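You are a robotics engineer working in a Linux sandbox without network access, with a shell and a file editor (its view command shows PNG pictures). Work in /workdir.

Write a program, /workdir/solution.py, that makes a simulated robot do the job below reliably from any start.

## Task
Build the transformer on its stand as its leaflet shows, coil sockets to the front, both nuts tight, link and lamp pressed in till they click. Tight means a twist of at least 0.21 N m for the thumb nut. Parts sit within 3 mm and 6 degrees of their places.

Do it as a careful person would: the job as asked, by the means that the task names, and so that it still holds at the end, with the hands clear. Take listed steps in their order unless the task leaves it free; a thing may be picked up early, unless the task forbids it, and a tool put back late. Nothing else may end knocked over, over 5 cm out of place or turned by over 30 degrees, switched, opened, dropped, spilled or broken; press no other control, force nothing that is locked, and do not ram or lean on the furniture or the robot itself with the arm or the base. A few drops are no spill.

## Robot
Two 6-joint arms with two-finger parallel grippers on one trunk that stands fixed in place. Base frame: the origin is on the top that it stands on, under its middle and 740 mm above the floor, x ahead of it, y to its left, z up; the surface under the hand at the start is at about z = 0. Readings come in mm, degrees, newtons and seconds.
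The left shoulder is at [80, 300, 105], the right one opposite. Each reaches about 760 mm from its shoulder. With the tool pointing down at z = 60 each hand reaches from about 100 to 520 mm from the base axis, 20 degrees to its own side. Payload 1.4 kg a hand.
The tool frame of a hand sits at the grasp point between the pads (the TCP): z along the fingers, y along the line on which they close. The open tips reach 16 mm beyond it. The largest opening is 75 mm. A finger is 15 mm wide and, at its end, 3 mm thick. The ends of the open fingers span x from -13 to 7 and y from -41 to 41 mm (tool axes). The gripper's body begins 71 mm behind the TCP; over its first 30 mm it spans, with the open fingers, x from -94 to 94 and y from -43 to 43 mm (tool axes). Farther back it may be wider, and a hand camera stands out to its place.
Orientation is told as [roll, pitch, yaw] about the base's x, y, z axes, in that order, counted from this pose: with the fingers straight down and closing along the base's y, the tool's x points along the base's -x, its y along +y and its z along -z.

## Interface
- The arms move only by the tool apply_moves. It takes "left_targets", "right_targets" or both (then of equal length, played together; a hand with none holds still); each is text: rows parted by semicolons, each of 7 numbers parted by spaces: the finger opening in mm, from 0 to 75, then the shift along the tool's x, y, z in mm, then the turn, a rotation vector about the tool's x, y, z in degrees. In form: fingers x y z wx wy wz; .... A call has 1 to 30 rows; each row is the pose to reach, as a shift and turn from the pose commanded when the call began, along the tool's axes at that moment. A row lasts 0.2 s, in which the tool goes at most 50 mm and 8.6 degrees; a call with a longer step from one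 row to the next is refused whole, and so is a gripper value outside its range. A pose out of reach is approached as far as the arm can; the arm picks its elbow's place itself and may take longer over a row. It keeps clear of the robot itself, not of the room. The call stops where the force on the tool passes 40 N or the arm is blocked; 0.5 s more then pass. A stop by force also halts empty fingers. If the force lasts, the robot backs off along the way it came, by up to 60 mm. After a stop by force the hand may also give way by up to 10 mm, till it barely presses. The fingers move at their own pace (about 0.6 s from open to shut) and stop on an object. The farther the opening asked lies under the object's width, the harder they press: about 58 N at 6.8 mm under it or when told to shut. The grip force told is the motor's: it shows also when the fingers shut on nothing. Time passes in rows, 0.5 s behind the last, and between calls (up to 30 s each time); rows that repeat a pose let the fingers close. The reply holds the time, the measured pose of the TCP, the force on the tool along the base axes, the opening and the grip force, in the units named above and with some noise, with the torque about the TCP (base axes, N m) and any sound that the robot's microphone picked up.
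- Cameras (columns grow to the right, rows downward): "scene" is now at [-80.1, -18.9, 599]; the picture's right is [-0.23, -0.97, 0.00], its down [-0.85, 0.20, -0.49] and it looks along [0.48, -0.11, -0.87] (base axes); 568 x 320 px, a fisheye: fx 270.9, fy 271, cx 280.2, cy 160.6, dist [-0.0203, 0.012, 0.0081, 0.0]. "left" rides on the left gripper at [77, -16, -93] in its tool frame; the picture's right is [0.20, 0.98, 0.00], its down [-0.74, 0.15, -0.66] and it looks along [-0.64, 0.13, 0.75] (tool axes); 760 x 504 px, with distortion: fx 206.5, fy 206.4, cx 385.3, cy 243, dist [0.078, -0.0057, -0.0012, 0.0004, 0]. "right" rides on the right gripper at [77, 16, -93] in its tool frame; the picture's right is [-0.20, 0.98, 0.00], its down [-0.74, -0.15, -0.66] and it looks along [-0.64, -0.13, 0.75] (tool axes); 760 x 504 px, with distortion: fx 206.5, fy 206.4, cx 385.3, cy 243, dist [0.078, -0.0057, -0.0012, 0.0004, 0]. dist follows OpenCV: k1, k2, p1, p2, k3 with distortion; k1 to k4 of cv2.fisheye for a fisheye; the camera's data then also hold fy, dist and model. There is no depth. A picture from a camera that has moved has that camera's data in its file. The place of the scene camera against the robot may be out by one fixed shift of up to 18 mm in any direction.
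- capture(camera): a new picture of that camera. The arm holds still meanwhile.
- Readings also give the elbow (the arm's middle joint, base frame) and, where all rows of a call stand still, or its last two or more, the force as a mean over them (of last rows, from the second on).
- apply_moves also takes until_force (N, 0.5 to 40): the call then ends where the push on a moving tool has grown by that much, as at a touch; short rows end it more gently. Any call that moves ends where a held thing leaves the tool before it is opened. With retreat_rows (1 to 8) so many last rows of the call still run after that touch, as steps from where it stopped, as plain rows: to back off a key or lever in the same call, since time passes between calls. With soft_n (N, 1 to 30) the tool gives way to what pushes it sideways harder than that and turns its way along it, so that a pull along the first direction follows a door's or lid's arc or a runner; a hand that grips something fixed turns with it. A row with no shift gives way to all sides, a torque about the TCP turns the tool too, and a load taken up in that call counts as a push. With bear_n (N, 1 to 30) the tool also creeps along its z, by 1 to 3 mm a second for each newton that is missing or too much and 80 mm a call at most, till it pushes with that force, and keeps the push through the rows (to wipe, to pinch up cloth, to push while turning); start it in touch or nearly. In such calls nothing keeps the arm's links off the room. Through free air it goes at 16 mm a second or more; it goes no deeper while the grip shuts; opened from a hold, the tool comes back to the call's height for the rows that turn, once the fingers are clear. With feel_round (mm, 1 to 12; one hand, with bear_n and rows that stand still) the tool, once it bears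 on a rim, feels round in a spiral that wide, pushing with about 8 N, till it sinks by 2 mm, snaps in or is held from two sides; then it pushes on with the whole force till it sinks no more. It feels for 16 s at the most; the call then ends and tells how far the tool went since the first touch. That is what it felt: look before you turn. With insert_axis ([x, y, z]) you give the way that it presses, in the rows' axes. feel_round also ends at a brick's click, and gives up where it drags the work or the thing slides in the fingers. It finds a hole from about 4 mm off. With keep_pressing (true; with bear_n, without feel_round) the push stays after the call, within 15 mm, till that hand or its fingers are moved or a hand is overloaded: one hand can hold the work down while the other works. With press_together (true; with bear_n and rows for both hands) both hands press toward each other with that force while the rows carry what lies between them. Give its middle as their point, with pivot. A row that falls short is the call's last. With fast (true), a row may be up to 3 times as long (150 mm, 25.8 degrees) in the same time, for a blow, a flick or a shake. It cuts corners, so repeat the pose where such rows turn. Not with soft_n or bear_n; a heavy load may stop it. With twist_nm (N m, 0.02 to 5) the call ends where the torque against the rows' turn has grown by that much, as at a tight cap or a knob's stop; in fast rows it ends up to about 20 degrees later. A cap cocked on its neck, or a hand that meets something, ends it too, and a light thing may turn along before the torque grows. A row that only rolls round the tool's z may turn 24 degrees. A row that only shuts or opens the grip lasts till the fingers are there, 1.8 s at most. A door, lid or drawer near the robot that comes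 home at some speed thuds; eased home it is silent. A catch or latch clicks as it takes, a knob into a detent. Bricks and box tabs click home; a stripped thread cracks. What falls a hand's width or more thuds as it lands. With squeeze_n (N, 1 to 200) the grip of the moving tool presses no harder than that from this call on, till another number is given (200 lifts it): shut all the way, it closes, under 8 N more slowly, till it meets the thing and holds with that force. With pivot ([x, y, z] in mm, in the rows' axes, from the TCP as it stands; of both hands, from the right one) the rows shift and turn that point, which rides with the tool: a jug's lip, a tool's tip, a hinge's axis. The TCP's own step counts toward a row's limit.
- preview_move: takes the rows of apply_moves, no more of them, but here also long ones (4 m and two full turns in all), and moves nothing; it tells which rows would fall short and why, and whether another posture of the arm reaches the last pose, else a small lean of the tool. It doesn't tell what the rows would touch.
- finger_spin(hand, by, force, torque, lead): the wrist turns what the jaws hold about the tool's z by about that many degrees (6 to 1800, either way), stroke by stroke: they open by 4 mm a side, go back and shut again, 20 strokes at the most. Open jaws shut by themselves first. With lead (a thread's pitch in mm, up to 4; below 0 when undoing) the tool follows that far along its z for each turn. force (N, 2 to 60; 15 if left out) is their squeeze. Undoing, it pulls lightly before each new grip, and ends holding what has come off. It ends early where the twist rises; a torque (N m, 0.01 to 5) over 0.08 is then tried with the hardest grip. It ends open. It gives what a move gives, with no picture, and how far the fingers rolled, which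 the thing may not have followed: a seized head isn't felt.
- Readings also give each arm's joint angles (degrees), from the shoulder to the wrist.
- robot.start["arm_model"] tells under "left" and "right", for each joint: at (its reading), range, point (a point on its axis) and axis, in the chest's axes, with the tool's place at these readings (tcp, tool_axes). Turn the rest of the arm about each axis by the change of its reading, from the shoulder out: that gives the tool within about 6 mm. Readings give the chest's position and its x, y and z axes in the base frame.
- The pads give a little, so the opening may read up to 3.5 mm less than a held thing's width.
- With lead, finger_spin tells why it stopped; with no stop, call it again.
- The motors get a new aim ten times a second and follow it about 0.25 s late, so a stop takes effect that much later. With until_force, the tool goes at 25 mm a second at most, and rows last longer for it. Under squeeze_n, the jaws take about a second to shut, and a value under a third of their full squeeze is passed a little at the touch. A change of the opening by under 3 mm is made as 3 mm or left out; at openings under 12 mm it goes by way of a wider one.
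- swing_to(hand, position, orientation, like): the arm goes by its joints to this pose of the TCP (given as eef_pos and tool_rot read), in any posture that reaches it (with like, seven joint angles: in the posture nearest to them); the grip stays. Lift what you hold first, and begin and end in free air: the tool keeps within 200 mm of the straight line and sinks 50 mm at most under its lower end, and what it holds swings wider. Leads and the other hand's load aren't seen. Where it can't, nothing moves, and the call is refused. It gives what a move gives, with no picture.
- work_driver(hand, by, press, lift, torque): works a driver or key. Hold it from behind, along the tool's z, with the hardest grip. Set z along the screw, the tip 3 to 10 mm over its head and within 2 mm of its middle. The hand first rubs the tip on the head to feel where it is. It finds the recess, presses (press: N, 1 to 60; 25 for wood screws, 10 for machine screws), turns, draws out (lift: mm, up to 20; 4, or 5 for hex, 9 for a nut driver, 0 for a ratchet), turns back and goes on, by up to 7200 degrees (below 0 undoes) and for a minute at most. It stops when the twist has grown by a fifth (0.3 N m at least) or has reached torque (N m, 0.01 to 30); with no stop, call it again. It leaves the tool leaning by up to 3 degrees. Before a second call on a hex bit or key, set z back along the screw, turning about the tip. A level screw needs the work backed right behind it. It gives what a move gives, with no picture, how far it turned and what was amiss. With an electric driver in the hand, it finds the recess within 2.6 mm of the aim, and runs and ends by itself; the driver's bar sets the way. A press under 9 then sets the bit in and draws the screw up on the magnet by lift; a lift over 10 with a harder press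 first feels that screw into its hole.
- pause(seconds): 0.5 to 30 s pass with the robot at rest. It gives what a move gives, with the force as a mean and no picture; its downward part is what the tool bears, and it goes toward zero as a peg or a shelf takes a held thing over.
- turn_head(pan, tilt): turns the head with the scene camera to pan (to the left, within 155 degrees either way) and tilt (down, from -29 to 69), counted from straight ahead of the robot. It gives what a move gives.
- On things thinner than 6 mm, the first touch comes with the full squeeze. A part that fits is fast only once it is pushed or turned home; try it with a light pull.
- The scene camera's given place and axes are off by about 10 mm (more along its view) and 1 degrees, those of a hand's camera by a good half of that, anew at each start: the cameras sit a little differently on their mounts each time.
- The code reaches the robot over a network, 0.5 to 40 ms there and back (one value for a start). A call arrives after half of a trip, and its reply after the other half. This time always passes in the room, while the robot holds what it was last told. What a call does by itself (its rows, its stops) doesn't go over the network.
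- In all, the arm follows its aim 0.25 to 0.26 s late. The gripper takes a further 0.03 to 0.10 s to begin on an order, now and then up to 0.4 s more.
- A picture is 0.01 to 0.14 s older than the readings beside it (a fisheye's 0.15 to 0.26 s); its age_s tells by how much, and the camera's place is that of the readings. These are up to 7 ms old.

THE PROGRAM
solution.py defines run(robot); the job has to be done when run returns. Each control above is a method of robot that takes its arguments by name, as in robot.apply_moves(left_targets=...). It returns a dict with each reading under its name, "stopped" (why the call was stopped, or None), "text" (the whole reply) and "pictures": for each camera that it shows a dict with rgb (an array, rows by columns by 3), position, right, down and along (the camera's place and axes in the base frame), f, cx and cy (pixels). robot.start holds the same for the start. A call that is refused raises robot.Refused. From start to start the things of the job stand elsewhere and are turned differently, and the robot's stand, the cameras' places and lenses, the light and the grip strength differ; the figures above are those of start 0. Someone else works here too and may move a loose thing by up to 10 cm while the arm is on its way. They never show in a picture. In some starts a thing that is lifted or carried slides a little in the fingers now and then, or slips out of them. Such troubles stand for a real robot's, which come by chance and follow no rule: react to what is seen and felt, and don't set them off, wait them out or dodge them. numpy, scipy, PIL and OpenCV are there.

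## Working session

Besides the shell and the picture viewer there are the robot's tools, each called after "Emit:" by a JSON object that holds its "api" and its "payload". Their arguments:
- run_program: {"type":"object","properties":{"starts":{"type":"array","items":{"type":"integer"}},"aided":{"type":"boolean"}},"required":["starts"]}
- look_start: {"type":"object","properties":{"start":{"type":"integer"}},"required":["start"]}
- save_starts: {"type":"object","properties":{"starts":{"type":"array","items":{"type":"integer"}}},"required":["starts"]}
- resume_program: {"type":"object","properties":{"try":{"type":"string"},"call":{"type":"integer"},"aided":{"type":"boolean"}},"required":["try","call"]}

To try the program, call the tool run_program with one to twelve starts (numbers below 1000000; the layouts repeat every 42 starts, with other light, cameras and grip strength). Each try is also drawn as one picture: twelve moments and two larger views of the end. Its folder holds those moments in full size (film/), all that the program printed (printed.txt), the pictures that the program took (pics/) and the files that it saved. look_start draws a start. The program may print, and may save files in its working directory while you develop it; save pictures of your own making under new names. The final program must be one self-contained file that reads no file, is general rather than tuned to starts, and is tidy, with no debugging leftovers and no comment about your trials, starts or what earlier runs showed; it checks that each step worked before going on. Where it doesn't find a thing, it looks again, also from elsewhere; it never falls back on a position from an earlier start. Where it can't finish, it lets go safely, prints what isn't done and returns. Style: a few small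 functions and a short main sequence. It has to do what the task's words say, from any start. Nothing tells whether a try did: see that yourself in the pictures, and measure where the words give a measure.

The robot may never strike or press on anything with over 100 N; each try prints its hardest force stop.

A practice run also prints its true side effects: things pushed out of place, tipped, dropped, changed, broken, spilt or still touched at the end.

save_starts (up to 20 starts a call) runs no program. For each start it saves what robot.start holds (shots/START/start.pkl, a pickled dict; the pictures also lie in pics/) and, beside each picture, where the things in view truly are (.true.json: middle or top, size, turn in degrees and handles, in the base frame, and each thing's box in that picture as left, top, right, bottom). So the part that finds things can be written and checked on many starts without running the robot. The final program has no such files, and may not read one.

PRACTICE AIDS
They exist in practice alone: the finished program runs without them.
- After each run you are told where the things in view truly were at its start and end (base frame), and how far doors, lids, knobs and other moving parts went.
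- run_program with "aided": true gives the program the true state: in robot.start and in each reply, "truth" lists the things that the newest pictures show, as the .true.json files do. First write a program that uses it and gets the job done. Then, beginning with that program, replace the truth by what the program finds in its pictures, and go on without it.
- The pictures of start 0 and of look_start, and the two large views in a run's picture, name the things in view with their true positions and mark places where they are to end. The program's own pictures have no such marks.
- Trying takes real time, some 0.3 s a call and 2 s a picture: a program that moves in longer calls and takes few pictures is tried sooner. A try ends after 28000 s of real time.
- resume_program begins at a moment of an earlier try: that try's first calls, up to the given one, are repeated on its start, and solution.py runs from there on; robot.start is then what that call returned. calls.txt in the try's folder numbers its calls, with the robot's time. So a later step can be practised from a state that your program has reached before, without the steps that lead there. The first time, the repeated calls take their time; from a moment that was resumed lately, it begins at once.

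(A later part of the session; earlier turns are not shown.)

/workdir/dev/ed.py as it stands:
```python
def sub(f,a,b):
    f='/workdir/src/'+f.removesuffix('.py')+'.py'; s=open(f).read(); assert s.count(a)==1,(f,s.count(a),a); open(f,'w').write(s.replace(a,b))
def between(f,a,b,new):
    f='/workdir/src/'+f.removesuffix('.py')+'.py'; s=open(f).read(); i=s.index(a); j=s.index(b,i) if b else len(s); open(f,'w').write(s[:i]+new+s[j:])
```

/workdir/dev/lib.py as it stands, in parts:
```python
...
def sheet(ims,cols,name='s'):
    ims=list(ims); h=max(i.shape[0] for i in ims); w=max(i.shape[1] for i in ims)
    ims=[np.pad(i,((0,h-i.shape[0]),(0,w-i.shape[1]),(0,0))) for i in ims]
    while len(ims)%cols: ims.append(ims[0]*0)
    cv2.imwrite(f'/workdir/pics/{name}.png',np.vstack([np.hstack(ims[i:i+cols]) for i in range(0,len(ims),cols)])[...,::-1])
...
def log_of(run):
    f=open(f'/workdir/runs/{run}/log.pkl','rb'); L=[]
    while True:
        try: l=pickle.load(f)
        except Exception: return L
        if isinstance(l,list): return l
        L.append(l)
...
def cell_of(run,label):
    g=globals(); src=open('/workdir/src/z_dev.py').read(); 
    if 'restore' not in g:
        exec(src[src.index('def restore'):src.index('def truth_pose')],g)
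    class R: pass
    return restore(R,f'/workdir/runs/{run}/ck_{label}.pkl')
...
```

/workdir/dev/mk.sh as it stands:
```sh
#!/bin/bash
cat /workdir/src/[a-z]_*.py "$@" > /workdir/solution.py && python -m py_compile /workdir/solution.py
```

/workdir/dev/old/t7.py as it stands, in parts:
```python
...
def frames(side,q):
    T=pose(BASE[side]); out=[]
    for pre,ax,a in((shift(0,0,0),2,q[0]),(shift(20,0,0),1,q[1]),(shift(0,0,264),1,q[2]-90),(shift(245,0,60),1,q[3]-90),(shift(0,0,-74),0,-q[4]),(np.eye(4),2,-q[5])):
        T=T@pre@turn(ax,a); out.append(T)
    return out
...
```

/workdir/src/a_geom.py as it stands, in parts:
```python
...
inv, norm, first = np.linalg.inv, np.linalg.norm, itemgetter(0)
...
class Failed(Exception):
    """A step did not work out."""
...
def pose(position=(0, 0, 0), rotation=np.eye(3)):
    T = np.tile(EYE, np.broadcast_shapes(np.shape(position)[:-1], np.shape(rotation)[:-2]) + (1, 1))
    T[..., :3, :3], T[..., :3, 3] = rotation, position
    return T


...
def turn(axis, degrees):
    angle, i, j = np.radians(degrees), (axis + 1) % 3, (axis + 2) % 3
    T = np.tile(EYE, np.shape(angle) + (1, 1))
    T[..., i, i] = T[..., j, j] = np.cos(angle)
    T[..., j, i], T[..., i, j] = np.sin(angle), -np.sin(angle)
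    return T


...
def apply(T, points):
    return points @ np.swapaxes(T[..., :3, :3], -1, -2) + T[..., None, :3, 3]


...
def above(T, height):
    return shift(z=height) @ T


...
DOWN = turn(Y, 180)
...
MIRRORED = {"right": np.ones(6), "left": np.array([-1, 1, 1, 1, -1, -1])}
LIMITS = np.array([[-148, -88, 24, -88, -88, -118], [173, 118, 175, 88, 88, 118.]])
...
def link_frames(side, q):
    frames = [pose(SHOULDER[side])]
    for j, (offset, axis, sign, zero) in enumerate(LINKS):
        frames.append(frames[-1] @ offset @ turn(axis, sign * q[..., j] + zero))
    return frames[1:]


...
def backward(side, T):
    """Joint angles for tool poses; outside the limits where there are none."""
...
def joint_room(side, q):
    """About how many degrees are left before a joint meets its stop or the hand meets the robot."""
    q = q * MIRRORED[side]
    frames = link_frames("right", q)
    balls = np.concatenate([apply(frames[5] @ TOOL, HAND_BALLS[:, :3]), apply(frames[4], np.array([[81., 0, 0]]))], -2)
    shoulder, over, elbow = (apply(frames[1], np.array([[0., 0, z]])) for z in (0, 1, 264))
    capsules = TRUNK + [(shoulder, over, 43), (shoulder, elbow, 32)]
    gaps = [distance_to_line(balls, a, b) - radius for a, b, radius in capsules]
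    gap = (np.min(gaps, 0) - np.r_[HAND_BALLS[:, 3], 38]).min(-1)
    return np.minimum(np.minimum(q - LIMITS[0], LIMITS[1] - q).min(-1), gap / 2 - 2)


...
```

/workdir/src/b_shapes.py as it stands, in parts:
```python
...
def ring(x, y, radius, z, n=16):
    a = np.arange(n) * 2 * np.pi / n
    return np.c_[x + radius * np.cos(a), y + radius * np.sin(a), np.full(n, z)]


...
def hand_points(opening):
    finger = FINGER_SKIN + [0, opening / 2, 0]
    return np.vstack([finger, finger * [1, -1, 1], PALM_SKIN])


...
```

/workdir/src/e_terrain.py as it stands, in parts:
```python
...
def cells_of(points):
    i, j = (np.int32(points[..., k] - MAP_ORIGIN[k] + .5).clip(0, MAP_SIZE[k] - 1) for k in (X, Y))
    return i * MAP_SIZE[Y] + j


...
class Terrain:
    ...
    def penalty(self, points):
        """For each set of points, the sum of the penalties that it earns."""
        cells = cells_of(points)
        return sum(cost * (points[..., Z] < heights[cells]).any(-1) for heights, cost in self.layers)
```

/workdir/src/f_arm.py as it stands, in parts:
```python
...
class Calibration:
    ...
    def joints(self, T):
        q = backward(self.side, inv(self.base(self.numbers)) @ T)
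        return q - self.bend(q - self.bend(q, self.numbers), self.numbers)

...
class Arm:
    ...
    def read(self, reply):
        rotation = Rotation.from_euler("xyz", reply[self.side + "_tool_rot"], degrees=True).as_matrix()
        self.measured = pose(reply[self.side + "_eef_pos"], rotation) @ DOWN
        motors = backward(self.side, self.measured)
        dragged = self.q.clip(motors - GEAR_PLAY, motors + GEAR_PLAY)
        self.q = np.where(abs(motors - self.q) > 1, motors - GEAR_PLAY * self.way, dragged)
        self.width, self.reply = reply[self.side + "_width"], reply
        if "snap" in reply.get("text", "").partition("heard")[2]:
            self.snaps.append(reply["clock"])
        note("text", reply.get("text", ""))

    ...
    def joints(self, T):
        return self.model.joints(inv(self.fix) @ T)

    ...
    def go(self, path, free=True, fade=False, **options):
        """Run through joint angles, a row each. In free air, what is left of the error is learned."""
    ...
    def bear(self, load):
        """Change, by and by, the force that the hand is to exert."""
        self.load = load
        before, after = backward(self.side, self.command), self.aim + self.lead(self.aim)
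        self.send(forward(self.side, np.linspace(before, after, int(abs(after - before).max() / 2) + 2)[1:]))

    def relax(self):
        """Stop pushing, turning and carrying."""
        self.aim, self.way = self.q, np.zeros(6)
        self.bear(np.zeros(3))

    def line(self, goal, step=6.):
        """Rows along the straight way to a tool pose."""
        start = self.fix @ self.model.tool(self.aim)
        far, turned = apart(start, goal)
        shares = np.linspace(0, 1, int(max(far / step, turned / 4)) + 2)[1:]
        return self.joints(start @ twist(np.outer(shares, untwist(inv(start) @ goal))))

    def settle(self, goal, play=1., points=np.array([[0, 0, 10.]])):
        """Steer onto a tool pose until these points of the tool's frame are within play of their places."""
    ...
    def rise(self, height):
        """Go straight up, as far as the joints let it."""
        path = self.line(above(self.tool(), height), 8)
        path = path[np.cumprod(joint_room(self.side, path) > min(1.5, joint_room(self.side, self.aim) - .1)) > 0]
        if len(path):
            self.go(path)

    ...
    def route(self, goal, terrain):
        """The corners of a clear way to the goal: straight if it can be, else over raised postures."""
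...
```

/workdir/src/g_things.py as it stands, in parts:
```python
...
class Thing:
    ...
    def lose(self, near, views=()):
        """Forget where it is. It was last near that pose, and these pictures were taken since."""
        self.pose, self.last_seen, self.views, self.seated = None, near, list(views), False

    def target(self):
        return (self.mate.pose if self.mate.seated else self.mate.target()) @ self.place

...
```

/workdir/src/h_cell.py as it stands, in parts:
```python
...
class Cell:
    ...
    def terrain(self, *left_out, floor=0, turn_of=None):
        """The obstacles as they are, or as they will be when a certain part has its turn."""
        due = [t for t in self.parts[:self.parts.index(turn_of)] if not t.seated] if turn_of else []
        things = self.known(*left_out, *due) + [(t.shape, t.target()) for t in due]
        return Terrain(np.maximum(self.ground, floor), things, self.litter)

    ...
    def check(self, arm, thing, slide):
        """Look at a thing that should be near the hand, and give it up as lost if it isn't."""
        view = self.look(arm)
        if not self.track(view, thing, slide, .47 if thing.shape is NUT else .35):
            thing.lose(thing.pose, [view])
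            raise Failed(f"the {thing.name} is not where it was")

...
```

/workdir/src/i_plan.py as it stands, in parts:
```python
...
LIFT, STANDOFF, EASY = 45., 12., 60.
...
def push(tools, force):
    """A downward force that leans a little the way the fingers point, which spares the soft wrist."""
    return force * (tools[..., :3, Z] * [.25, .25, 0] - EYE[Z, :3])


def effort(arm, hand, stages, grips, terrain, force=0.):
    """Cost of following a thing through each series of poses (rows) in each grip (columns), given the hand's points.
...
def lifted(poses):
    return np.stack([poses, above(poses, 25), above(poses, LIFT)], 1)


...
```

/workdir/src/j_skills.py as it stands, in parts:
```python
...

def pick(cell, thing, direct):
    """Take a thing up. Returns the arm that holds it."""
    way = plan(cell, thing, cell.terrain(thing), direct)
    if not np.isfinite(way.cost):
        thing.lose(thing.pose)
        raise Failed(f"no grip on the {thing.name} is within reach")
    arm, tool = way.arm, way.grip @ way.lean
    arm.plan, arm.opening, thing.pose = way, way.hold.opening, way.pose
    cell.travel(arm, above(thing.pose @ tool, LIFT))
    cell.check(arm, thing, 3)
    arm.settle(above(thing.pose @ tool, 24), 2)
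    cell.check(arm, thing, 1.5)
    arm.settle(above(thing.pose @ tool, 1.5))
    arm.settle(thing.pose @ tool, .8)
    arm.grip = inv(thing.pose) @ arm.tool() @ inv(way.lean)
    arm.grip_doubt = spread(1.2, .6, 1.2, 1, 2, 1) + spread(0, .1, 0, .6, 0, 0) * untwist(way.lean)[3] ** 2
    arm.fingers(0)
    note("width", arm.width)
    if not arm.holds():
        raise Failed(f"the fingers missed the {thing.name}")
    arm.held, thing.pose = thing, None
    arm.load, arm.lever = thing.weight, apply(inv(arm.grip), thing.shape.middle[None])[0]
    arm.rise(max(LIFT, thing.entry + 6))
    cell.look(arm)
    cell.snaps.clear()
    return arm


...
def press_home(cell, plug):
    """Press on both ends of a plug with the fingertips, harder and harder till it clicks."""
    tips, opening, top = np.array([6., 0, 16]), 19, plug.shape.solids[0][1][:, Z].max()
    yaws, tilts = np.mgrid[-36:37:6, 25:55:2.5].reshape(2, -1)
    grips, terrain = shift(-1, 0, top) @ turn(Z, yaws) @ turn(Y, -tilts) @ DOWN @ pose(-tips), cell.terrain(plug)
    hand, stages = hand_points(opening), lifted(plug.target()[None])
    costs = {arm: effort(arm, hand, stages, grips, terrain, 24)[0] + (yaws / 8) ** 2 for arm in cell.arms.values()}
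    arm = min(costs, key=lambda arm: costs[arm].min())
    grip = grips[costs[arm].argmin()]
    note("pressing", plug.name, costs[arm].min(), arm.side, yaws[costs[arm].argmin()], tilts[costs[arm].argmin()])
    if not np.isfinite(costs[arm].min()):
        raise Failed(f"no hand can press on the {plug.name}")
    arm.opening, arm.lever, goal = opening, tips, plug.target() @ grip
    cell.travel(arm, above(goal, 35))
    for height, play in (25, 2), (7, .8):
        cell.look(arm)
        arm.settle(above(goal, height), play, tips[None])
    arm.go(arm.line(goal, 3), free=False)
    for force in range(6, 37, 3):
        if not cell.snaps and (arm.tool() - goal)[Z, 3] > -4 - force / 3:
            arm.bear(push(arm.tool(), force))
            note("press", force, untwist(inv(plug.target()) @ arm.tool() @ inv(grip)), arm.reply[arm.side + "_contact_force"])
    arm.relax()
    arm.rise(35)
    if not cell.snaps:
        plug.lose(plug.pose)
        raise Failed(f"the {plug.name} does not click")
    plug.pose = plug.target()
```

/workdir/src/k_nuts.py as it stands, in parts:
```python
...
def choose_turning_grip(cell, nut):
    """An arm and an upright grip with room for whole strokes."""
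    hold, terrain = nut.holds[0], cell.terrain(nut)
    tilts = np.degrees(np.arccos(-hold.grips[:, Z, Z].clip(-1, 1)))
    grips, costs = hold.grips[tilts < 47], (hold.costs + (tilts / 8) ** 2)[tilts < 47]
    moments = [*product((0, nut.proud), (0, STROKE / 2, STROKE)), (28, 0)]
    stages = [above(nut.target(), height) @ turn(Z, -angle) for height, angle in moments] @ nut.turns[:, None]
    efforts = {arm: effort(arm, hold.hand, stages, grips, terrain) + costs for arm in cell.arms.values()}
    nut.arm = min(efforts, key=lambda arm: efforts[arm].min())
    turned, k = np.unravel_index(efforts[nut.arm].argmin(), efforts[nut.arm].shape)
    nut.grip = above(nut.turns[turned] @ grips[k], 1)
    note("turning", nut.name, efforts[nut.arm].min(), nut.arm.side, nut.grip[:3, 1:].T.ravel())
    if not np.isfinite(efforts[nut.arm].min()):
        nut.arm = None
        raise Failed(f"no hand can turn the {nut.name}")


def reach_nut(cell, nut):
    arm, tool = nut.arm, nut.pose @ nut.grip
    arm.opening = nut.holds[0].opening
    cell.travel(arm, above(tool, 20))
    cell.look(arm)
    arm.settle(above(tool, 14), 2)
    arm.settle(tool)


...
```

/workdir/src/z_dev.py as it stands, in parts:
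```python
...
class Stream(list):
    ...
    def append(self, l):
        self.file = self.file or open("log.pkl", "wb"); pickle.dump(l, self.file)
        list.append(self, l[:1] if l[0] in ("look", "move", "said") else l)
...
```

```bash
cd /workdir && export OMP_NUM_THREADS=1 OPENBLAS_NUM_THREADS=1; cat > dev/a4.py <<'E'
exec(open('/workdir/dev/lib.py').read())
for run,ns,side in (('031_start52',[747,749,751,753,759],'right'),('031_start78',[632],'right'),('031_start81',[294,296],'left'),('031_start72',[763],'right')):
    L=log_of(run); i=[k for k,l in enumerate(L) if l[0]=='mishap' and 'reach' in l[1]][0]
    m=[l for l in L[:i] if l[0]=='move' and l[1]==side][-1]; print(run,'before',m[4],m[9][side+'_joint angles'])
    for n in ns:
        c=cell_of(run,f'mishap{n}'); a=c.arms[side]; print('  ',n,'q',a.q,'aim',a.aim,'read',a.reply[side+'_joint angles'],'cmd',backward(side,a.command),'sag',a.sag,'room',joint_room(side,a.q).round(1))
print([ (j['range'],j['at']) for j in c.robot.start['arm_model']['right']['joints']] if 'joints' in c.robot.start['arm_model']['right'] else c.robot.start['arm_model']['right'])
E
python dev/a4.py
```

```text
031_start52 before [ -7.27 -69.43 162.85  17.45  -9.12  -1.35] [-7.1, -69.4, 0.0, 162.9, 17.4, 81.1, -1.3]
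   747 q [ 173.99  -40.68  120.36  202.14   -2.12 -156.32] aim [ 12.45 -34.67 133.22  45.39  26.    34.62] read [-5.5, -68.2, 0.0, 117.6, 28.8, 92.5, 23.6] cmd [ 174.01  -40.68  120.38  202.12   -1.73 -156.02] sag [-0.01  0.   -0.   -0.   -0.01  0.  ] room -114.1
   749 q [ 156.06  -42.48  122.6   141.35    0.62 -128.59] aim [ 12.45 -34.67 133.22  45.39  26.    34.62] read [-23.5, -68.8, 0.0, 120.0, 87.3, 89.7, 51.9] cmd [ 156.09  -42.49  122.64  141.28    0.57 -128.41] sag [0. 0. 0. 0. 0. 0.] room -53.3
   751 q [ 155.72  -42.68  122.84  141.01    0.63 -127.82] aim [ 12.45 -34.67 133.22  45.39  26.    34.62] read [-24.3, -68.8, 0.0, 120.2, 87.4, 89.4, 52.2] cmd [ 155.58  -42.71  122.89  141.02    0.69 -127.69] sag [0. 0. 0. 0. 0. 0.] room -53.0
   753 q [ 155.79  -42.78  122.95  140.92    0.62 -127.01] aim [ 12.45 -34.67 133.22  45.39  26.    34.62] read [-24.3, -68.8, 0.0, 120.3, 87.4, 89.3, 52.9] cmd [ 155.93  -42.84  122.94  140.86    0.53 -126.85] sag [0. 0. 0. 0. 0. 0.] room -52.9
   759 q [ 154.89  -43.64  123.68  140.12    0.87 -125.3 ] aim [-60. -10.  85.  78.   0.   0.] read [-24.9, -68.8, 0.0, 121.1, 87.5, 89.3, 54.9] cmd [ 154.88  -43.64  123.7   140.07    0.72 -124.99] sag [0. 0. 0. 0. 0. 0.] room -52.1
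031_start78 before [-38.4  -11.57 130.07  29.29 -30.67 -42.5 ] [-38.2, -11.6, 0.0, 130.1, 29.3, 59.4, -42.5]
   632 q [-39.71 -55.7  100.59  58.93 -23.99  -7.95] aim [ 26.5  -37.51 141.21  34.84  20.62  18.93] read [-40.9, -55.7, 0.0, 100.6, 59.1, 64.7, -8.3] cmd [-34.22 -55.52 100.84  58.26 -19.25  -6.83] sag [ 0.01 -0.03  0.01  0.01  0.01  0.  ] room 29.1
031_start81 before [59.77 -9.91 84.82 77.99 -0.19 -0.17] [-60.0, -9.9, 0.0, 84.9, 78.0, 90.1, 0.1]
   294 q [-152.99  -13.87   55.14  215.84  -11.74  171.33] aim [-47.35  26.03  60.51  79.22  -6.91 -33.65] read [-23.0, -29.3, 0.0, 51.3, 80.8, 82.0, 9.6] cmd [-145.62  -13.66   54.6   215.61  -19.15  173.08] sag [ 0.01 -0.    0.    0.    0.    0.  ] room -127.8
   296 q [ 23.15 -28.37  54.11  87.61   7.94 -14.79] aim [-47.35  26.03  60.51  79.22  -6.91 -33.65] read [-23.3, -28.4, 0.0, 54.2, 87.6, 82.1, 14.8] cmd [ 22.45 -28.45  54.29  87.46   7.08 -15.16] sag [0. 0. 0. 0. 0. 0.] room 0.4
031_start72 before [  0.88 -23.42 141.17  18.04  -3.44  -2.19] [0.8, -23.5, 0.0, 141.2, 18.0, 86.6, -2.1]
   763 q [-34.14 -62.91 116.43   2.84 -34.4   20.86] aim [ 54.29 -10.43 124.18  36.5   33.46  45.3 ] read [-32.4, -62.9, 0.0, 116.3, 3.5, 57.0, 19.8] cmd [-30.17 -62.97 116.38   3.53 -31.55  18.97] sag [ 0.01 -0.    0.   -0.01  0.01  0.01] room 25.1
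{'at': [0.37, 26.22, 0.0, 73.44, 82.09, 89.65, 0.59], 'range': [[-148.0, 173.0], [-88.0, 118.0], [0.0, 0.0], [2.0, 175.0], [-88.0, 88.0], [2.0, 178.0], [-118.0, 118.0]], 'point': [[60.0, -300.0, -40.9], [80.0, -299.8, 0.0], [80.0, -299.8, 0.0], [196.6, -299.1, 236.9], [448.2, -297.4, 254.9], [485.4, -297.2, 179.8], [444.9, -297.3, 145.7]], 'axis': [[0.0, 0.0, 1.0], [-0.0065, 1.0, 0.0], [0.0, 0.0, 0.0], [-0.0065, 1.0, 0.0], [-0.0065, 1.0, 0.0], [-0.9995, -0.0065, 0.0303], [-0.0304, 0.0058, -0.9995]], 'slides': [False, False, False, False, False, False, False], 'tcp': [396.9, -296.4, 16.1], 'tool_axes': [[-0.9995, 0.0038, 0.0304], [0.0039, 1.0, 0.0057], [-0.0304, 0.0058, -0.9995]]}
```

```bash
cd /workdir && export OMP_NUM_THREADS=1 OPENBLAS_NUM_THREADS=1; cat > dev/a5.py <<'E'
exec(open('/workdir/dev/lib.py').read())
run='031_start53'; L=log_of(run); looks=[l for l in L if l[0]=='look']
cell=cell_of(run,'mishap190'); y=cell.parts[3]; y.pose=y.last_seen; print(y.pose, cell.stand.pose[:3,3])
top=cell.terrain().top; im=cv2.applyColorMap(np.uint8((top**.5*15).clip(0,255)),cv2.COLORMAP_VIRIDIS)[...,::-1].copy(); im[cell.litter>0]//=2; im[cell.bare==0,0]=160
im=im[250:950,300:1300][::-1,::-1]
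sheet([looks[43][2]['rgb'],looks[44][2]['rgb'],cv2.resize(im,(720,504)),looks[45][2]['rgb']],2)
for yy in range(-380,-220,15): print(yy,[int(top.ravel()[cells_of(np.array([x,yy]))]) for x in range(440,560,8)])
E
python dev/a5.py
```

```text
[[  -1.     -0.09   -0.    459.27]
 [   0.09   -1.      0.   -305.32]
 [  -0.      0.      1.     -0.02]
 [   0.      0.      0.      1.  ]] [ 269.12 -110.06    0.  ]
-380 [0, 0, 0, 0, 0, 0, 0, 0, 0, 0, 0, 0, 2, 25, 47]
-365 [0, 0, 0, 0, 0, 0, 0, 0, 0, 19, 42, 64, 86, 109, 131]
-350 [0, 19, 19, 19, 0, 0, 22, 44, 67, 89, 112, 134, 156, 179, 201]
-335 [0, 19, 19, 19, 8, 30, 53, 75, 98, 120, 142, 165, 187, 210, 232]
-320 [0, 19, 19, 19, 8, 30, 53, 75, 98, 120, 142, 165, 187, 210, 232]
-305 [0, 0, 19, 19, 8, 30, 53, 75, 98, 120, 142, 165, 187, 210, 232]
-290 [0, 0, 19, 19, 8, 30, 53, 75, 98, 120, 142, 165, 187, 210, 232]
-275 [0, 0, 19, 19, 19, 30, 53, 75, 98, 120, 142, 165, 187, 210, 232]
-260 [0, 0, 19, 0, 8, 30, 53, 75, 98, 120, 142, 165, 187, 210, 232]
-245 [0, 0, 0, 0, 5, 28, 50, 72, 95, 117, 140, 162, 184, 207, 229]
-230 [0, 0, 0, 0, 5, 28, 50, 72, 95, 117, 140, 162, 184, 207, 229]
```

View /workdir/pics/s.png

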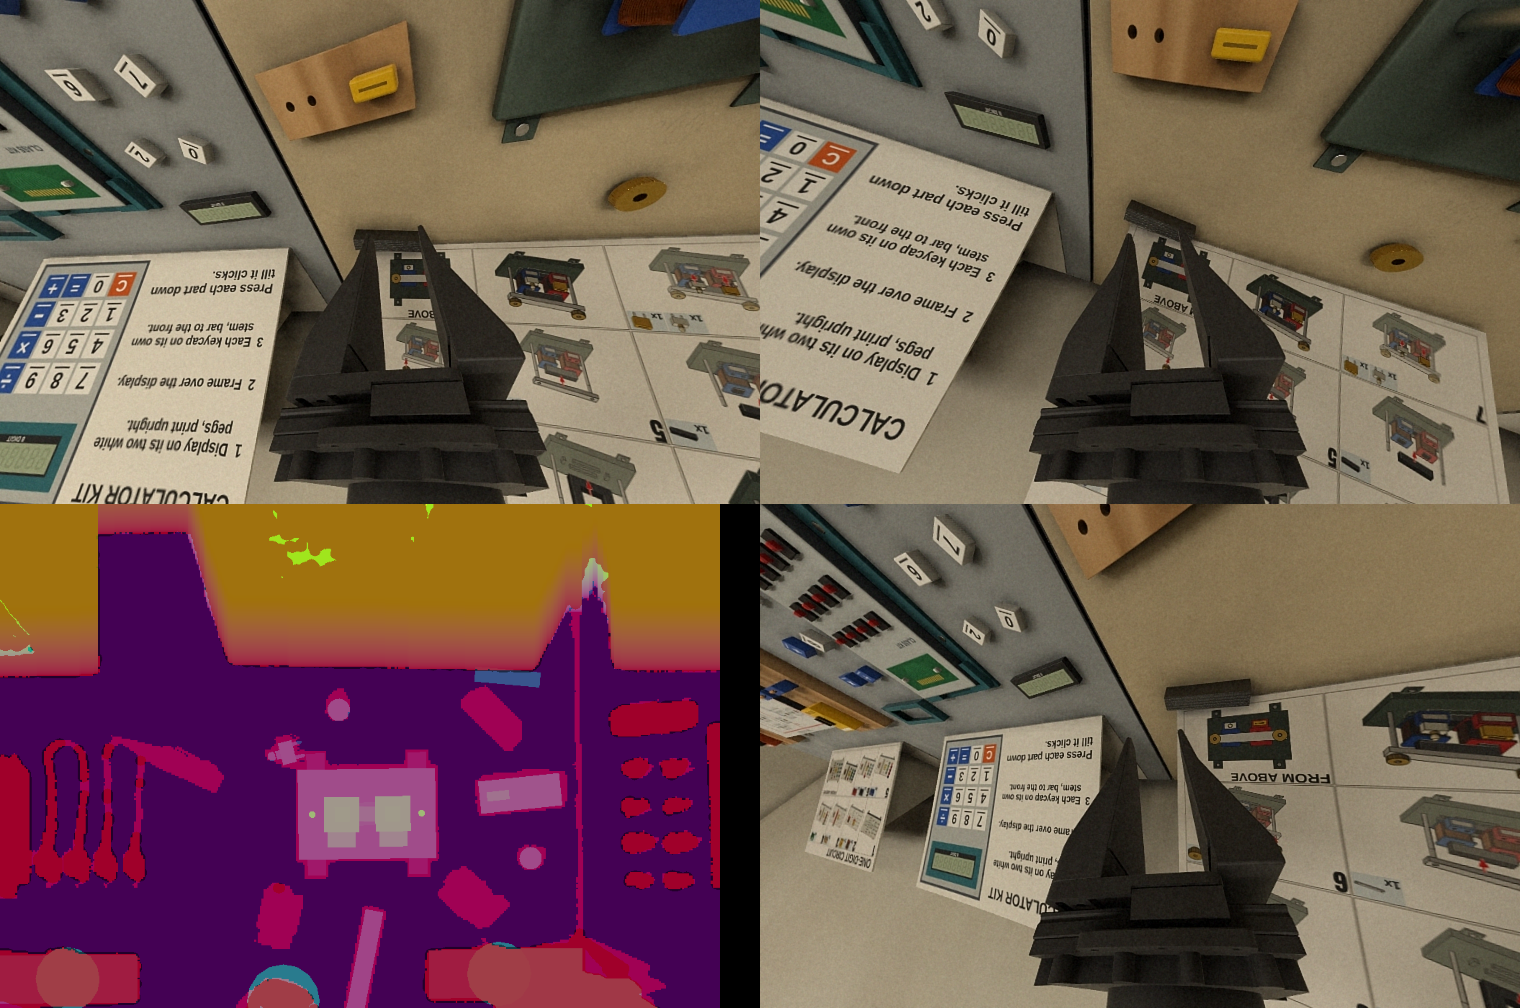

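```bash
cd /workdir && export OMP_NUM_THREADS=1 OPENBLAS_NUM_THREADS=1; ls runs/031_start53/pics | tail -4; cat > dev/a6.py <<'E'
exec(open('/workdir/dev/lib.py').read())
import os
R=[]
for run in sorted(os.listdir('/workdir/runs')):
    if run[:3] not in ('025','027','029','031') or not os.path.exists(f'/workdir/runs/{run}/log.pkl'): continue
    L=log_of(run); rs=[]; name=None; out=[]
    for i,l in enumerate(L):
        if l[0]=='plan': name=l[1]
        if l[0]=='move':
            q=l[4]*MIRRORED[l[1]]; w=link_frames('right',q*[0,1,1,1,1,1])[5][:3,3]; rs.append(w[0]-60)
        if l[0]=='mishap' and 'left the tool' in l[1]:
            m=[x for x in L[:i] if x[0]=='move'][-1]
            f=[x for x in L[i:] if x[0] in('find','seated') and x[1]==name and (x[0]=='seated' or x[2]>.3)]
            p=[x for x in L[i:] if x[0]=='plan' and x[1]==name]
            out.append(f"{name}: from {m[7][:3,3].round()} -> {f[0][3].round() if f and f[0][0]=='find' else 'seated' if f else None} cost {p[0][2] if p else None}")
    print(run,round(min(rs)),*out,sep=' | ')
E
python dev/a6.py
```

```text
221_right.json
221_right.png
224_right.json
224_right.png
025_start1 | 94
025_start11 | 96
025_start15 | 135
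025_start18 | 97 | core: from [401.  93.  61.] -> [438.  84.  -0.] cost 31.0 | core: from [402.  91.  63.] -> [428.  98.  10.] cost 31.0 | clamp bar: from [ 491. -254.   19.] -> [ 492. -260.   -0.] cost 33.0
025_start21 | 135
025_start3 | 134
025_start33 | 135 | red coil: from [ 199. -194.   54.] -> [ 202. -188.    0.] cost 22.0
025_start35 | 135
025_start4 | 136 | right nut: from [ 293. -329.   68.] -> [ 252. -313.   -0.] cost 18.0
025_start40 | 98
025_start7 | 86 | clamp bar: from [ 473. -319.   60.] -> [ 471. -316.   -0.] cost 38.0 | lamp: from [ 236. -360.   70.] -> [ 283. -457.    8.] cost 49.0
025_start8 | 135
027_start0 | 98
027_start10 | 84
027_start11 | 96
027_start12 | 98
027_start13 | 134 | core: from [438. 191.  93.] -> [208. -56.  10.] cost 37.0 | red coil: from [ 178. -206.   51.] -> [ 179. -217.    0.] cost 29.0
027_start14 | 97
027_start16 | 135
027_start17 | 135
027_start2 | 137
027_start5 | 135 | core: from [400. 225.  64.] -> [403. 191.  -1.] cost 31.0
027_start6 | 97
027_start9 | 135
029_start19 | 97
029_start20 | 135 | left nut: from [310.  73.  17.] -> [313.  76.   0.] cost 9.0
029_start22 | 172
029_start23 | 135
029_start24 | 135
029_start25 | 134
029_start26 | 97
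029_start27 | 137 | yoke: from [ 472. -244.   19.] -> [ 474. -243.    0.] cost 23.0 | left nut: from [333.  99.  61.] -> [342.  60.  15.] cost 32.0
029_start28 | 136
029_start29 | 97 | left nut: from [386.  89.  18.] -> [378.  28.   0.] cost 9.0
029_start30 | 99
029_start31 | 134
031_start46 | 137
031_start52 | 85
031_start53 | 96 | yoke: from [ 397. -286.   19.] -> [ 398. -284.   -0.] cost 22.0 | yoke: from [ 396. -285.   60.] -> [ 447. -332.   -0.] cost 33.0 | yoke: from [ 444. -341.   62.] -> [ 459. -305.   -0.] cost inf
031_start62 | 122
031_start72 | 98 | yoke: from [ 458. -339.   18.] -> [ 459. -340.   -0.] cost 17.0
031_start74 | 135
031_start76 | 97
031_start78 | 92
031_start79 | 136
031_start80 | 160
031_start81 | 136
031_start83 | 97
```

```bash
cd /workdir && export OMP_NUM_THREADS=1 OPENBLAS_NUM_THREADS=1; cat > /tmp/e.py <<'E'
exec(open('/workdir/dev/ed.py').read())
f='a_geom'
sub(f,'''    """About how many degrees are left before a joint meets its stop or the hand meets the robot."""''','''    """About how many degrees are left till a joint meets its stop, the hand the robot, or the wrist the first axis."""''')
sub(f,'''    return np.minimum(np.minimum(q - LIMITS[0], LIMITS[1] - q).min(-1), gap / 2 - 2)
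''','''    ahead = (inv(frames[0]) @ frames[5])[..., X, 3]
    return np.min([np.minimum(q - LIMITS[0], LIMITS[1] - q).min(-1), gap / 2 - 2, ahead - 55], 0)
''')
f='f_arm'
sub(f,'''        motors = backward(self.side, self.measured)
''','''        exact = backward(self.side, self.measured)
        told = (np.delete(reply[self.side + "_joint angles"], 2) - [0, 0, 0, 0, 90, 0]) * MIRRORED[self.side]
        motors = exact if abs(exact - told).max() < 5 else told
''')
f='j_skills'
sub(f,'''def pick(cell, thing, direct):
''','''TIPS = np.array([6., 0, 16])


def touches(point, yaws, tilts):
    """Tool poses that set the fingertips on a point from above."""
    return pose(point) @ turn(Z, yaws) @ turn(Y, -tilts) @ DOWN @ pose(-TIPS)


def cheapest(costs, complaint):
    """The arm and the index of the least of the costs that are given for each arm."""
    arm = min(costs, key=lambda arm: costs[arm].min())
    if not np.isfinite(costs[arm].min()):
        raise Failed(complaint)
    return arm, np.unravel_index(costs[arm].argmin(), costs[arm].shape)


def drag_clear(cell, thing):
    """Press on a thing that lies too close to something else for any grip, and drag it into the open."""
    terrain, points, start = cell.terrain(thing), apply(thing.pose, np.vstack(thing.shape.skins)), thing.pose
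    top = points[points[:, Z] > points[:, Z].max() - 2]
    spot = top[norm(top - top.mean(0), axis=1).argmin()]
    grips = touches(spot, *np.mgrid[0:360:15, 5:46:10].reshape(2, -1))
    ways = pose(ring(0, 0, 40, 0)[:, None] * np.linspace(0, 1, 4)[:, None])
    crowding = terrain.penalty(apply(above(ways[:, 1:], 3), points)).sum(1, keepdims=True)
    stages = np.concatenate([ways, above(ways[:, -1:], LIFT)], 1)
    costs = {arm: effort(arm, hand_points(0), stages, grips, terrain, 10) + crowding for arm in cell.arms.values()}
    thing.lose(start)
    arm, (way, k) = cheapest(costs, f"the {thing.name} is out of reach")
    note("drag", thing.name, costs[arm].min(), arm.side, ways[way, -1, :2, 3], grips[k][:3, 1:].T.ravel())
    arm.opening, arm.lever, thing.pose = 0, TIPS, start
    cell.travel(arm, above(grips[k], 35))
    cell.check(arm, thing, 3)
    goal = thing.pose @ inv(start) @ grips[k]
    arm.settle(above(goal, 5), 1, TIPS[None])
    arm.go(arm.line(goal, 3), free=False)
    arm.bear(push(goal, 10))
    arm.go(arm.line(ways[way, -1] @ goal, 3), free=False)
    thing.lose(thing.pose)
    arm.relax()
    arm.rise(35)


def pick(cell, thing, direct):
''')
sub(f,'''        thing.lose(thing.pose)
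        raise Failed(f"no grip on the {thing.name} is within reach")
''','''        drag_clear(cell, thing)
        raise Failed(f"the {thing.name} had no room for a grip")
''')
between(f,'''    tips, opening, top = np.array''','''    cell.travel(arm, above(goal, 35))
    for height''','''    opening, top = 19, plug.shape.solids[0][1][:, Z].max()
    yaws, tilts = np.mgrid[-36:37:6, 25:55:2.5].reshape(2, -1)
    grips, terrain = touches((-1, 0, top), yaws, tilts), cell.terrain(plug)
    hand, stages = hand_points(opening), lifted(plug.target()[None])
    costs = {arm: effort(arm, hand, stages, grips, terrain, 24)[0] + (yaws / 8) ** 2 for arm in cell.arms.values()}
    arm, k = cheapest(costs, f"no hand can press on the {plug.name}")
    note("pressing", plug.name, costs[arm].min(), arm.side, yaws[k], tilts[k])
    arm.opening, arm.lever, goal = opening, TIPS, plug.target() @ grips[k]
''')
sub(f,'play, tips[None])','play, TIPS[None])')
sub(f,'@ inv(grip)), arm.reply','@ inv(grips[k])), arm.reply')
f='k_nuts'
between(f,'''    nut.arm = min(efforts''','''def reach_nut''','''    nut.arm, (turned, k) = cheapest(efforts, f"no hand can turn the {nut.name}")
    nut.grip = above(nut.turns[turned] @ grips[k], 1)
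    note("turning", nut.name, efforts[nut.arm].min(), nut.arm.side, nut.grip[:3, 1:].T.ravel())


''')
sub('m_main','tries=6','tries=10')
E
python /tmp/e.py; sed -n '/^def press_home/,$p' src/j_skills.py; cat > dev/a7.py <<'E'
exec(open('/workdir/dev/lib.py').read())
def note(*a): print(*a)
cell=cell_of('031_start53','mishap190'); y=cell.parts[3]; y.pose=y.last_seen
def travel(arm,T): print(arm.route(arm.model.joints(T),cell.terrain())); raise SystemExit
cell.travel=travel
drag_clear(cell,y)
E
python dev/a7.py
```

```text
def press_home(cell, plug):
    """Press on both ends of a plug with the fingertips, harder and harder till it clicks."""
    opening, top = 19, plug.shape.solids[0][1][:, Z].max()
    yaws, tilts = np.mgrid[-36:37:6, 25:55:2.5].reshape(2, -1)
    grips, terrain = touches((-1, 0, top), yaws, tilts), cell.terrain(plug)
    hand, stages = hand_points(opening), lifted(plug.target()[None])
    costs = {arm: effort(arm, hand, stages, grips, terrain, 24)[0] + (yaws / 8) ** 2 for arm in cell.arms.values()}
    arm, k = cheapest(costs, f"no hand can press on the {plug.name}")
    note("pressing", plug.name, costs[arm].min(), arm.side, yaws[k], tilts[k])
    arm.opening, arm.lever, goal = opening, TIPS, plug.target() @ grips[k]
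    cell.travel(arm, above(goal, 35))
    for height, play in (25, 2), (7, .8):
        cell.look(arm)
        arm.settle(above(goal, height), play, TIPS[None])
    arm.go(arm.line(goal, 3), free=False)
    for force in range(6, 37, 3):
        if not cell.snaps and (arm.tool() - goal)[Z, 3] > -4 - force / 3:
            arm.bear(push(arm.tool(), force))
            note("press", force, untwist(inv(plug.target()) @ arm.tool() @ inv(grips[k])), arm.reply[arm.side + "_contact_force"])
    arm.relax()
    arm.rise(35)
    if not cell.snaps:
        plug.lose(plug.pose)
        raise Failed(f"the {plug.name} does not click")
    plug.pose = plug.target()
drag yoke 13.856681346045125 right [-40.   0.] [   0.26    0.97    0.      0.55   -0.15   -0.82  456.97 -305.34   36.53]
[array([ 4.53, 17.46, 84.39, 75.91,  5.91,  2.58]), array([ 4.49, -8.38, 94.26, 60.71,  7.55,  1.95]), array([  0.84,   9.93, 101.07,  40.75,   8.45,  11.68]), array([ -0.11,  10.86, 108.97,  25.93,   9.47,  14.26]), array([ -0.11,  10.86, 108.97,  25.93,   9.47,  14.26])]
```

```bash
cd /workdir && cat > /tmp/e.py <<'E'
exec(open('/workdir/dev/ed.py').read())
f='j_skills'
sub(f,'''    costs = {arm: effort(arm, hand_points(0), stages''','''    costs = {arm: effort(arm, hand_points(opening), stages''')
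sub(f,'''    grips = touches(spot, *np''','''    opening, grips = 6, touches(spot, *np''')
sub(f,'thing.pose = 0, TIPS, start','thing.pose = opening, TIPS, start')
E
python /tmp/e.py; dev/mk.sh dev/x1.py; echo /workdir/runs/031_start53/ck_mishap185.pkl > dev/resume.txt; sed -n '183,187p' runs/031_start53/calls.txt
```

```text
183 353.1 s apply_moves
184 353.1 s capture
185 356.0 s apply_moves
186 356.7 s apply_moves
187 357.6 s apply_moves
```

Emit:
{"api": "resume_program", "payload": {"try": "031_start53", "call": 185, "aided": true}}

```text
start 53: the program ran to its end; ended at 1411 s after 695 calls; force stops 0; side effects: none; picture: runs/032_start53/film.png
truly, at the start (base frame, mm): iron core middle [350.0, 127.0, 35.0], turned 65.0 degrees; red coil middle [165.0, -262.0, 23.0], turned -44.0 degrees; blue coil middle [140.0, 5.0, 23.0], turned -102.0 degrees; iron yoke middle [412.0, -294.0, 10.0], turned -136.0 degrees; clamp bar middle [63.0, -110.0, 6.0], turned -12.0 degrees; thumb nut middle [430.0, -83.0, 8.0], turned -17.0 degrees; thumb nut middle [220.0, -346.0, 8.0], turned 10.0 degrees; yellow bridging link middle [308.0, -302.0, 24.0], turned -85.0 degrees; white lamp block middle [371.0, -9.0, 8.0], turned -166.0 degrees; red patch lead middle [318.0, 295.0, 3.0]; small beech holder middle [311.0, -333.0, 10.0], turned -85.0 degrees; green patch lead middle [318.0, 217.0, 3.0]; red banana plug middle [211.0, 315.0, 6.0], turned -90.0 degrees; red banana plug middle [211.0, 275.0, 6.0], turned -90.0 degrees; green banana plug middle [211.0, 237.0, 6.0], turned -90.0 degrees; zero keycap middle [341.0, -491.0, 7.0], turned -120.0 degrees
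truly, at the end (base frame, mm): iron core middle [285.0, -120.0, 51.0], turned 90.0 degrees; red coil middle [274.0, -85.0, 59.0], turned -91.0 degrees; blue coil middle [274.0, -156.0, 59.0], turned -89.0 degrees; iron yoke middle [285.0, -121.0, 96.0], turned -90.0 degrees; clamp bar middle [285.0, -119.0, 112.0], turned -90.0 degrees; thumb nut middle [285.0, -196.0, 125.0], turned -86.0 degrees; thumb nut middle [285.0, -44.0, 125.0], turned 118.0 degrees; yellow bridging link middle [250.0, -85.0, 63.0], turned -92.0 degrees; white lamp block middle [250.0, -156.0, 71.0], turned 92.0 degrees; three keycap middle [184.0, -544.0, 7.0], turned -67.0 degrees; five keycap middle [185.0, -491.0, 7.0], turned -114.0 degrees; equals keycap middle [238.0, -546.0, 7.0], turned -62.0 degrees; minus keycap middle [238.0, -488.0, 7.0], turned -70.0 degrees; six keycap middle [288.0, -546.0, 7.0], turned -94.0 degrees; seven keycap middle [287.0, -488.0, 7.0], turned -69.0 degrees; two keycap middle [340.0, -547.0, 7.0], turned -66.0 degrees
Mishap: the yoke had no room for a grip.
Mishap: the yoke had no room for a grip.
Mishap: the right arm was stopped: stopped in row 9 (right hand): the held thing left the tool; the commanded pose is now the measured one.
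DONE
yoke[-0.6 -0.2 -0.1] clamp[0.3 0.4 0.1] left[ 0.1 -0.4 0.1] right[-0.1 -0.4 0. ] link[-1.7 2.1 -1.1] lamp[ 2.  0.2 -2.5] [0, 0, 0, 0, 0, 0] 144/0.14 102/0.13 4/0.48 34/0.48 4/0.49 8/0.51
cpu 100 rss 417
```

```bash
cd /workdir && export OMP_NUM_THREADS=1 OPENBLAS_NUM_THREADS=1; head -48 runs/032_start53/notes.txt | cut -c1-200; cat > dev/a8.py <<'E'
exec(open('/workdir/dev/lib.py').read())
L=log_of(sys.argv[1]); on=0
for l in L:
    if l[0]=='drag': on=12
    if on and l[0]=='move':
        on-=1; print(apply(l[7],TIPS[None])[0],l[10],l[9][l[1]+'_contact_force'])
looks=[l for l in L if l[0]=='look']
sheet([l[2]['rgb'] for l in looks[:6]],3)
E
python dev/a8.py 032_start53
```

```text
find yoke 0 None []
look 0 right 0.82 66 fix [-0.13  0.14 -0.12]
find yoke 0.7 [ 459.03 -304.96   -0.08] []
plan yoke inf right 0 [-1.    0.    0.    0.    0.71 -0.71 -0.   -7.42 17.42] 0.0 True
drag yoke 6.982981327616458 right [-40.   0.] [   0.71    0.71    0.      0.5    -0.5    -0.71  452.23 -298.82   35.48]
look 1 right 0.00 0 fix [0. 0. 0.]
track yoke 0.7 101 0.99 [ 0.33 -0.3  -0.37 -0.04 -0.06 -0.12]
settle 0 [0.05 0.33 0.95]
mishap the yoke had no room for a grip 
ck mishap198 198
find yoke 0 None []
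look 2 right 0.75 569 fix [ 0.01 -0.14 -0.21]
find yoke 0.78 [ 459.22 -305.25   -0.27] []
plan yoke inf right 0 [-1.    0.    0.    0.    0.71 -0.71 -0.   -7.42 17.42] 0.0 True
drag yoke 13.854305335740206 right [-40.   0.] [  -0.26    0.97    0.      0.55    0.15   -0.82  456.95 -307.44   36.28]
look 3 right 0.00 0 fix [0. 0. 0.]
track yoke 0.75 103 0.98 [-0.    0.41 -0.05 -0.04 -0.06 -0.03]
settle 1 [-0.16  0.35 -1.66]
mishap the yoke had no room for a grip 
ck mishap210 210
find yoke 0 None []
look 4 right 0.65 16 fix [0. 0. 0.]
find yoke 0.83 [ 444.39 -303.89   -0.56] []
plan yoke 39.0 right 0 [ -1.     0.    -0.     0.     0.61  -0.79  -0.   -10.35  23.49] 0.0 True
look 5 right 0.66 490 fix [ 0.42  0.02 -0.12]
track yoke 0.85 101 0.88 [-0.32  0.53  0.11 -0.08 -0.27 -0.34]
settle 0 [-0.08  0.55  0.66]
look 6 right 0.64 441 fix [ 0.37 -0.16  0.11]
track yoke 0.71 75 0.81 [-0.06  0.21  0.18  0.04 -0.09 -0.05]
settle 0 [ 0.72 -0.52  0.56]
settle 0 [-0.32 -0.28 -0.96]
width 19.7
grip 0.78 [-0.59  0.12 -1.06 -0.11  0.22 -0.01]
look 7 right 0.65 460 fix [ 0.92 -0.44 -0.44]
suits 4.48332149034885
grip 0.74 [-0.    0.02 -0.05  0.06 -0.1   0.06]
look 8 right 0.70 419 fix [ 0.1  -0.38 -0.44]
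miss [-1.68 -0.67  7.13 -1.68 -0.67  7.1 ]
settle 0 [0.9  0.22 0.03 0.68 0.21 0.  ]
grip 0.72 [ 0.08  0.04  0.06 -0.11  0.11 -0.04]
look 9 right 0.69 391 fix [ 0.04 -0.1  -0.69]
miss [ 0.8   0.44 -0.28  0.52  0.43 -0.4 ]
settle 6 [0.45 0.06 0.48 0.55 0.06 0.5 ]
lower 5.5 0 [0.47 0.05 5.49]
lower -0.5 0 [-0.37 -0.06 -0.01]
lower -2.0 0 [-0.14 -0.08  0.09]
inserted yoke 0
look 10 right 0.68 408 fix [ 0.14  0.01 -0.41]
[ 455.96 -303.51   55.48] [0. 0. 0.] [-0.3, -0.1, 1.5]
[ 457.56 -303.8    25.5 ] [0. 0. 0.] [2.6, 1.3, 1.6]
[ 458.6  -304.42   19.92] [0. 0. 0.] [0.1, 0.3, 2.0]
[ 407.48 -305.5     0.11] [  1.25  -1.25 -10.  ] [5.1, -0.2, 0.9]
[ 408.6  -305.34   32.96] [0. 0. 0.] [3.5, 0.6, -2.5]
[ 408.46 -305.16   59.02] [0. 0. 0.] [-0.2, -0.3, -2.0]
[ 328.91 -301.37  114.82] [0. 0. 0.] [-3.2, 1.6, -1.5]
[ 460.44 -305.65   54.25] [0. 0. 0.] [-0.3, -0.4, 1.8]
[ 461.91 -308.35   25.4 ] [0. 0. 0.] [0.2, -0.4, 2.0]
[ 460.9  -306.41   23.02] [0. 0. 0.] [2.9, -0.1, -0.6]
[ 460.74 -307.22   19.75] [0. 0. 0.] [-3.4, 0.4, 1.9]
[ 424.4  -305.65   17.89] [  1.38   0.37 -10.  ] [1.3, -0.4, 7.2]
[ 419.26 -306.06   45.09] [0. 0. 0.] [1.0, 0.4, -2.2]
[ 417.48 -305.59   72.46] [0. 0. 0.] [0.1, 0.8, -2.2]
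[ 348.51 -372.91  115.46] [0. 0. 0.] [-2.7, 0.5, -1.0]
[ 444.02 -309.62   52.65] [0. 0. 0.] [-5.6, 2.0, -1.4]
[ 443.94 -308.18   31.35] [0. 0. 0.] [0.1, -0.5, 1.1]
[ 444.69 -309.04    8.92] [0. 0. 0.] [-0.5, 1.2, 1.9]
[ 443.59 -308.81    5.9 ] [0. 0. 0.] [-2.6, 0.8, 1.0]
```

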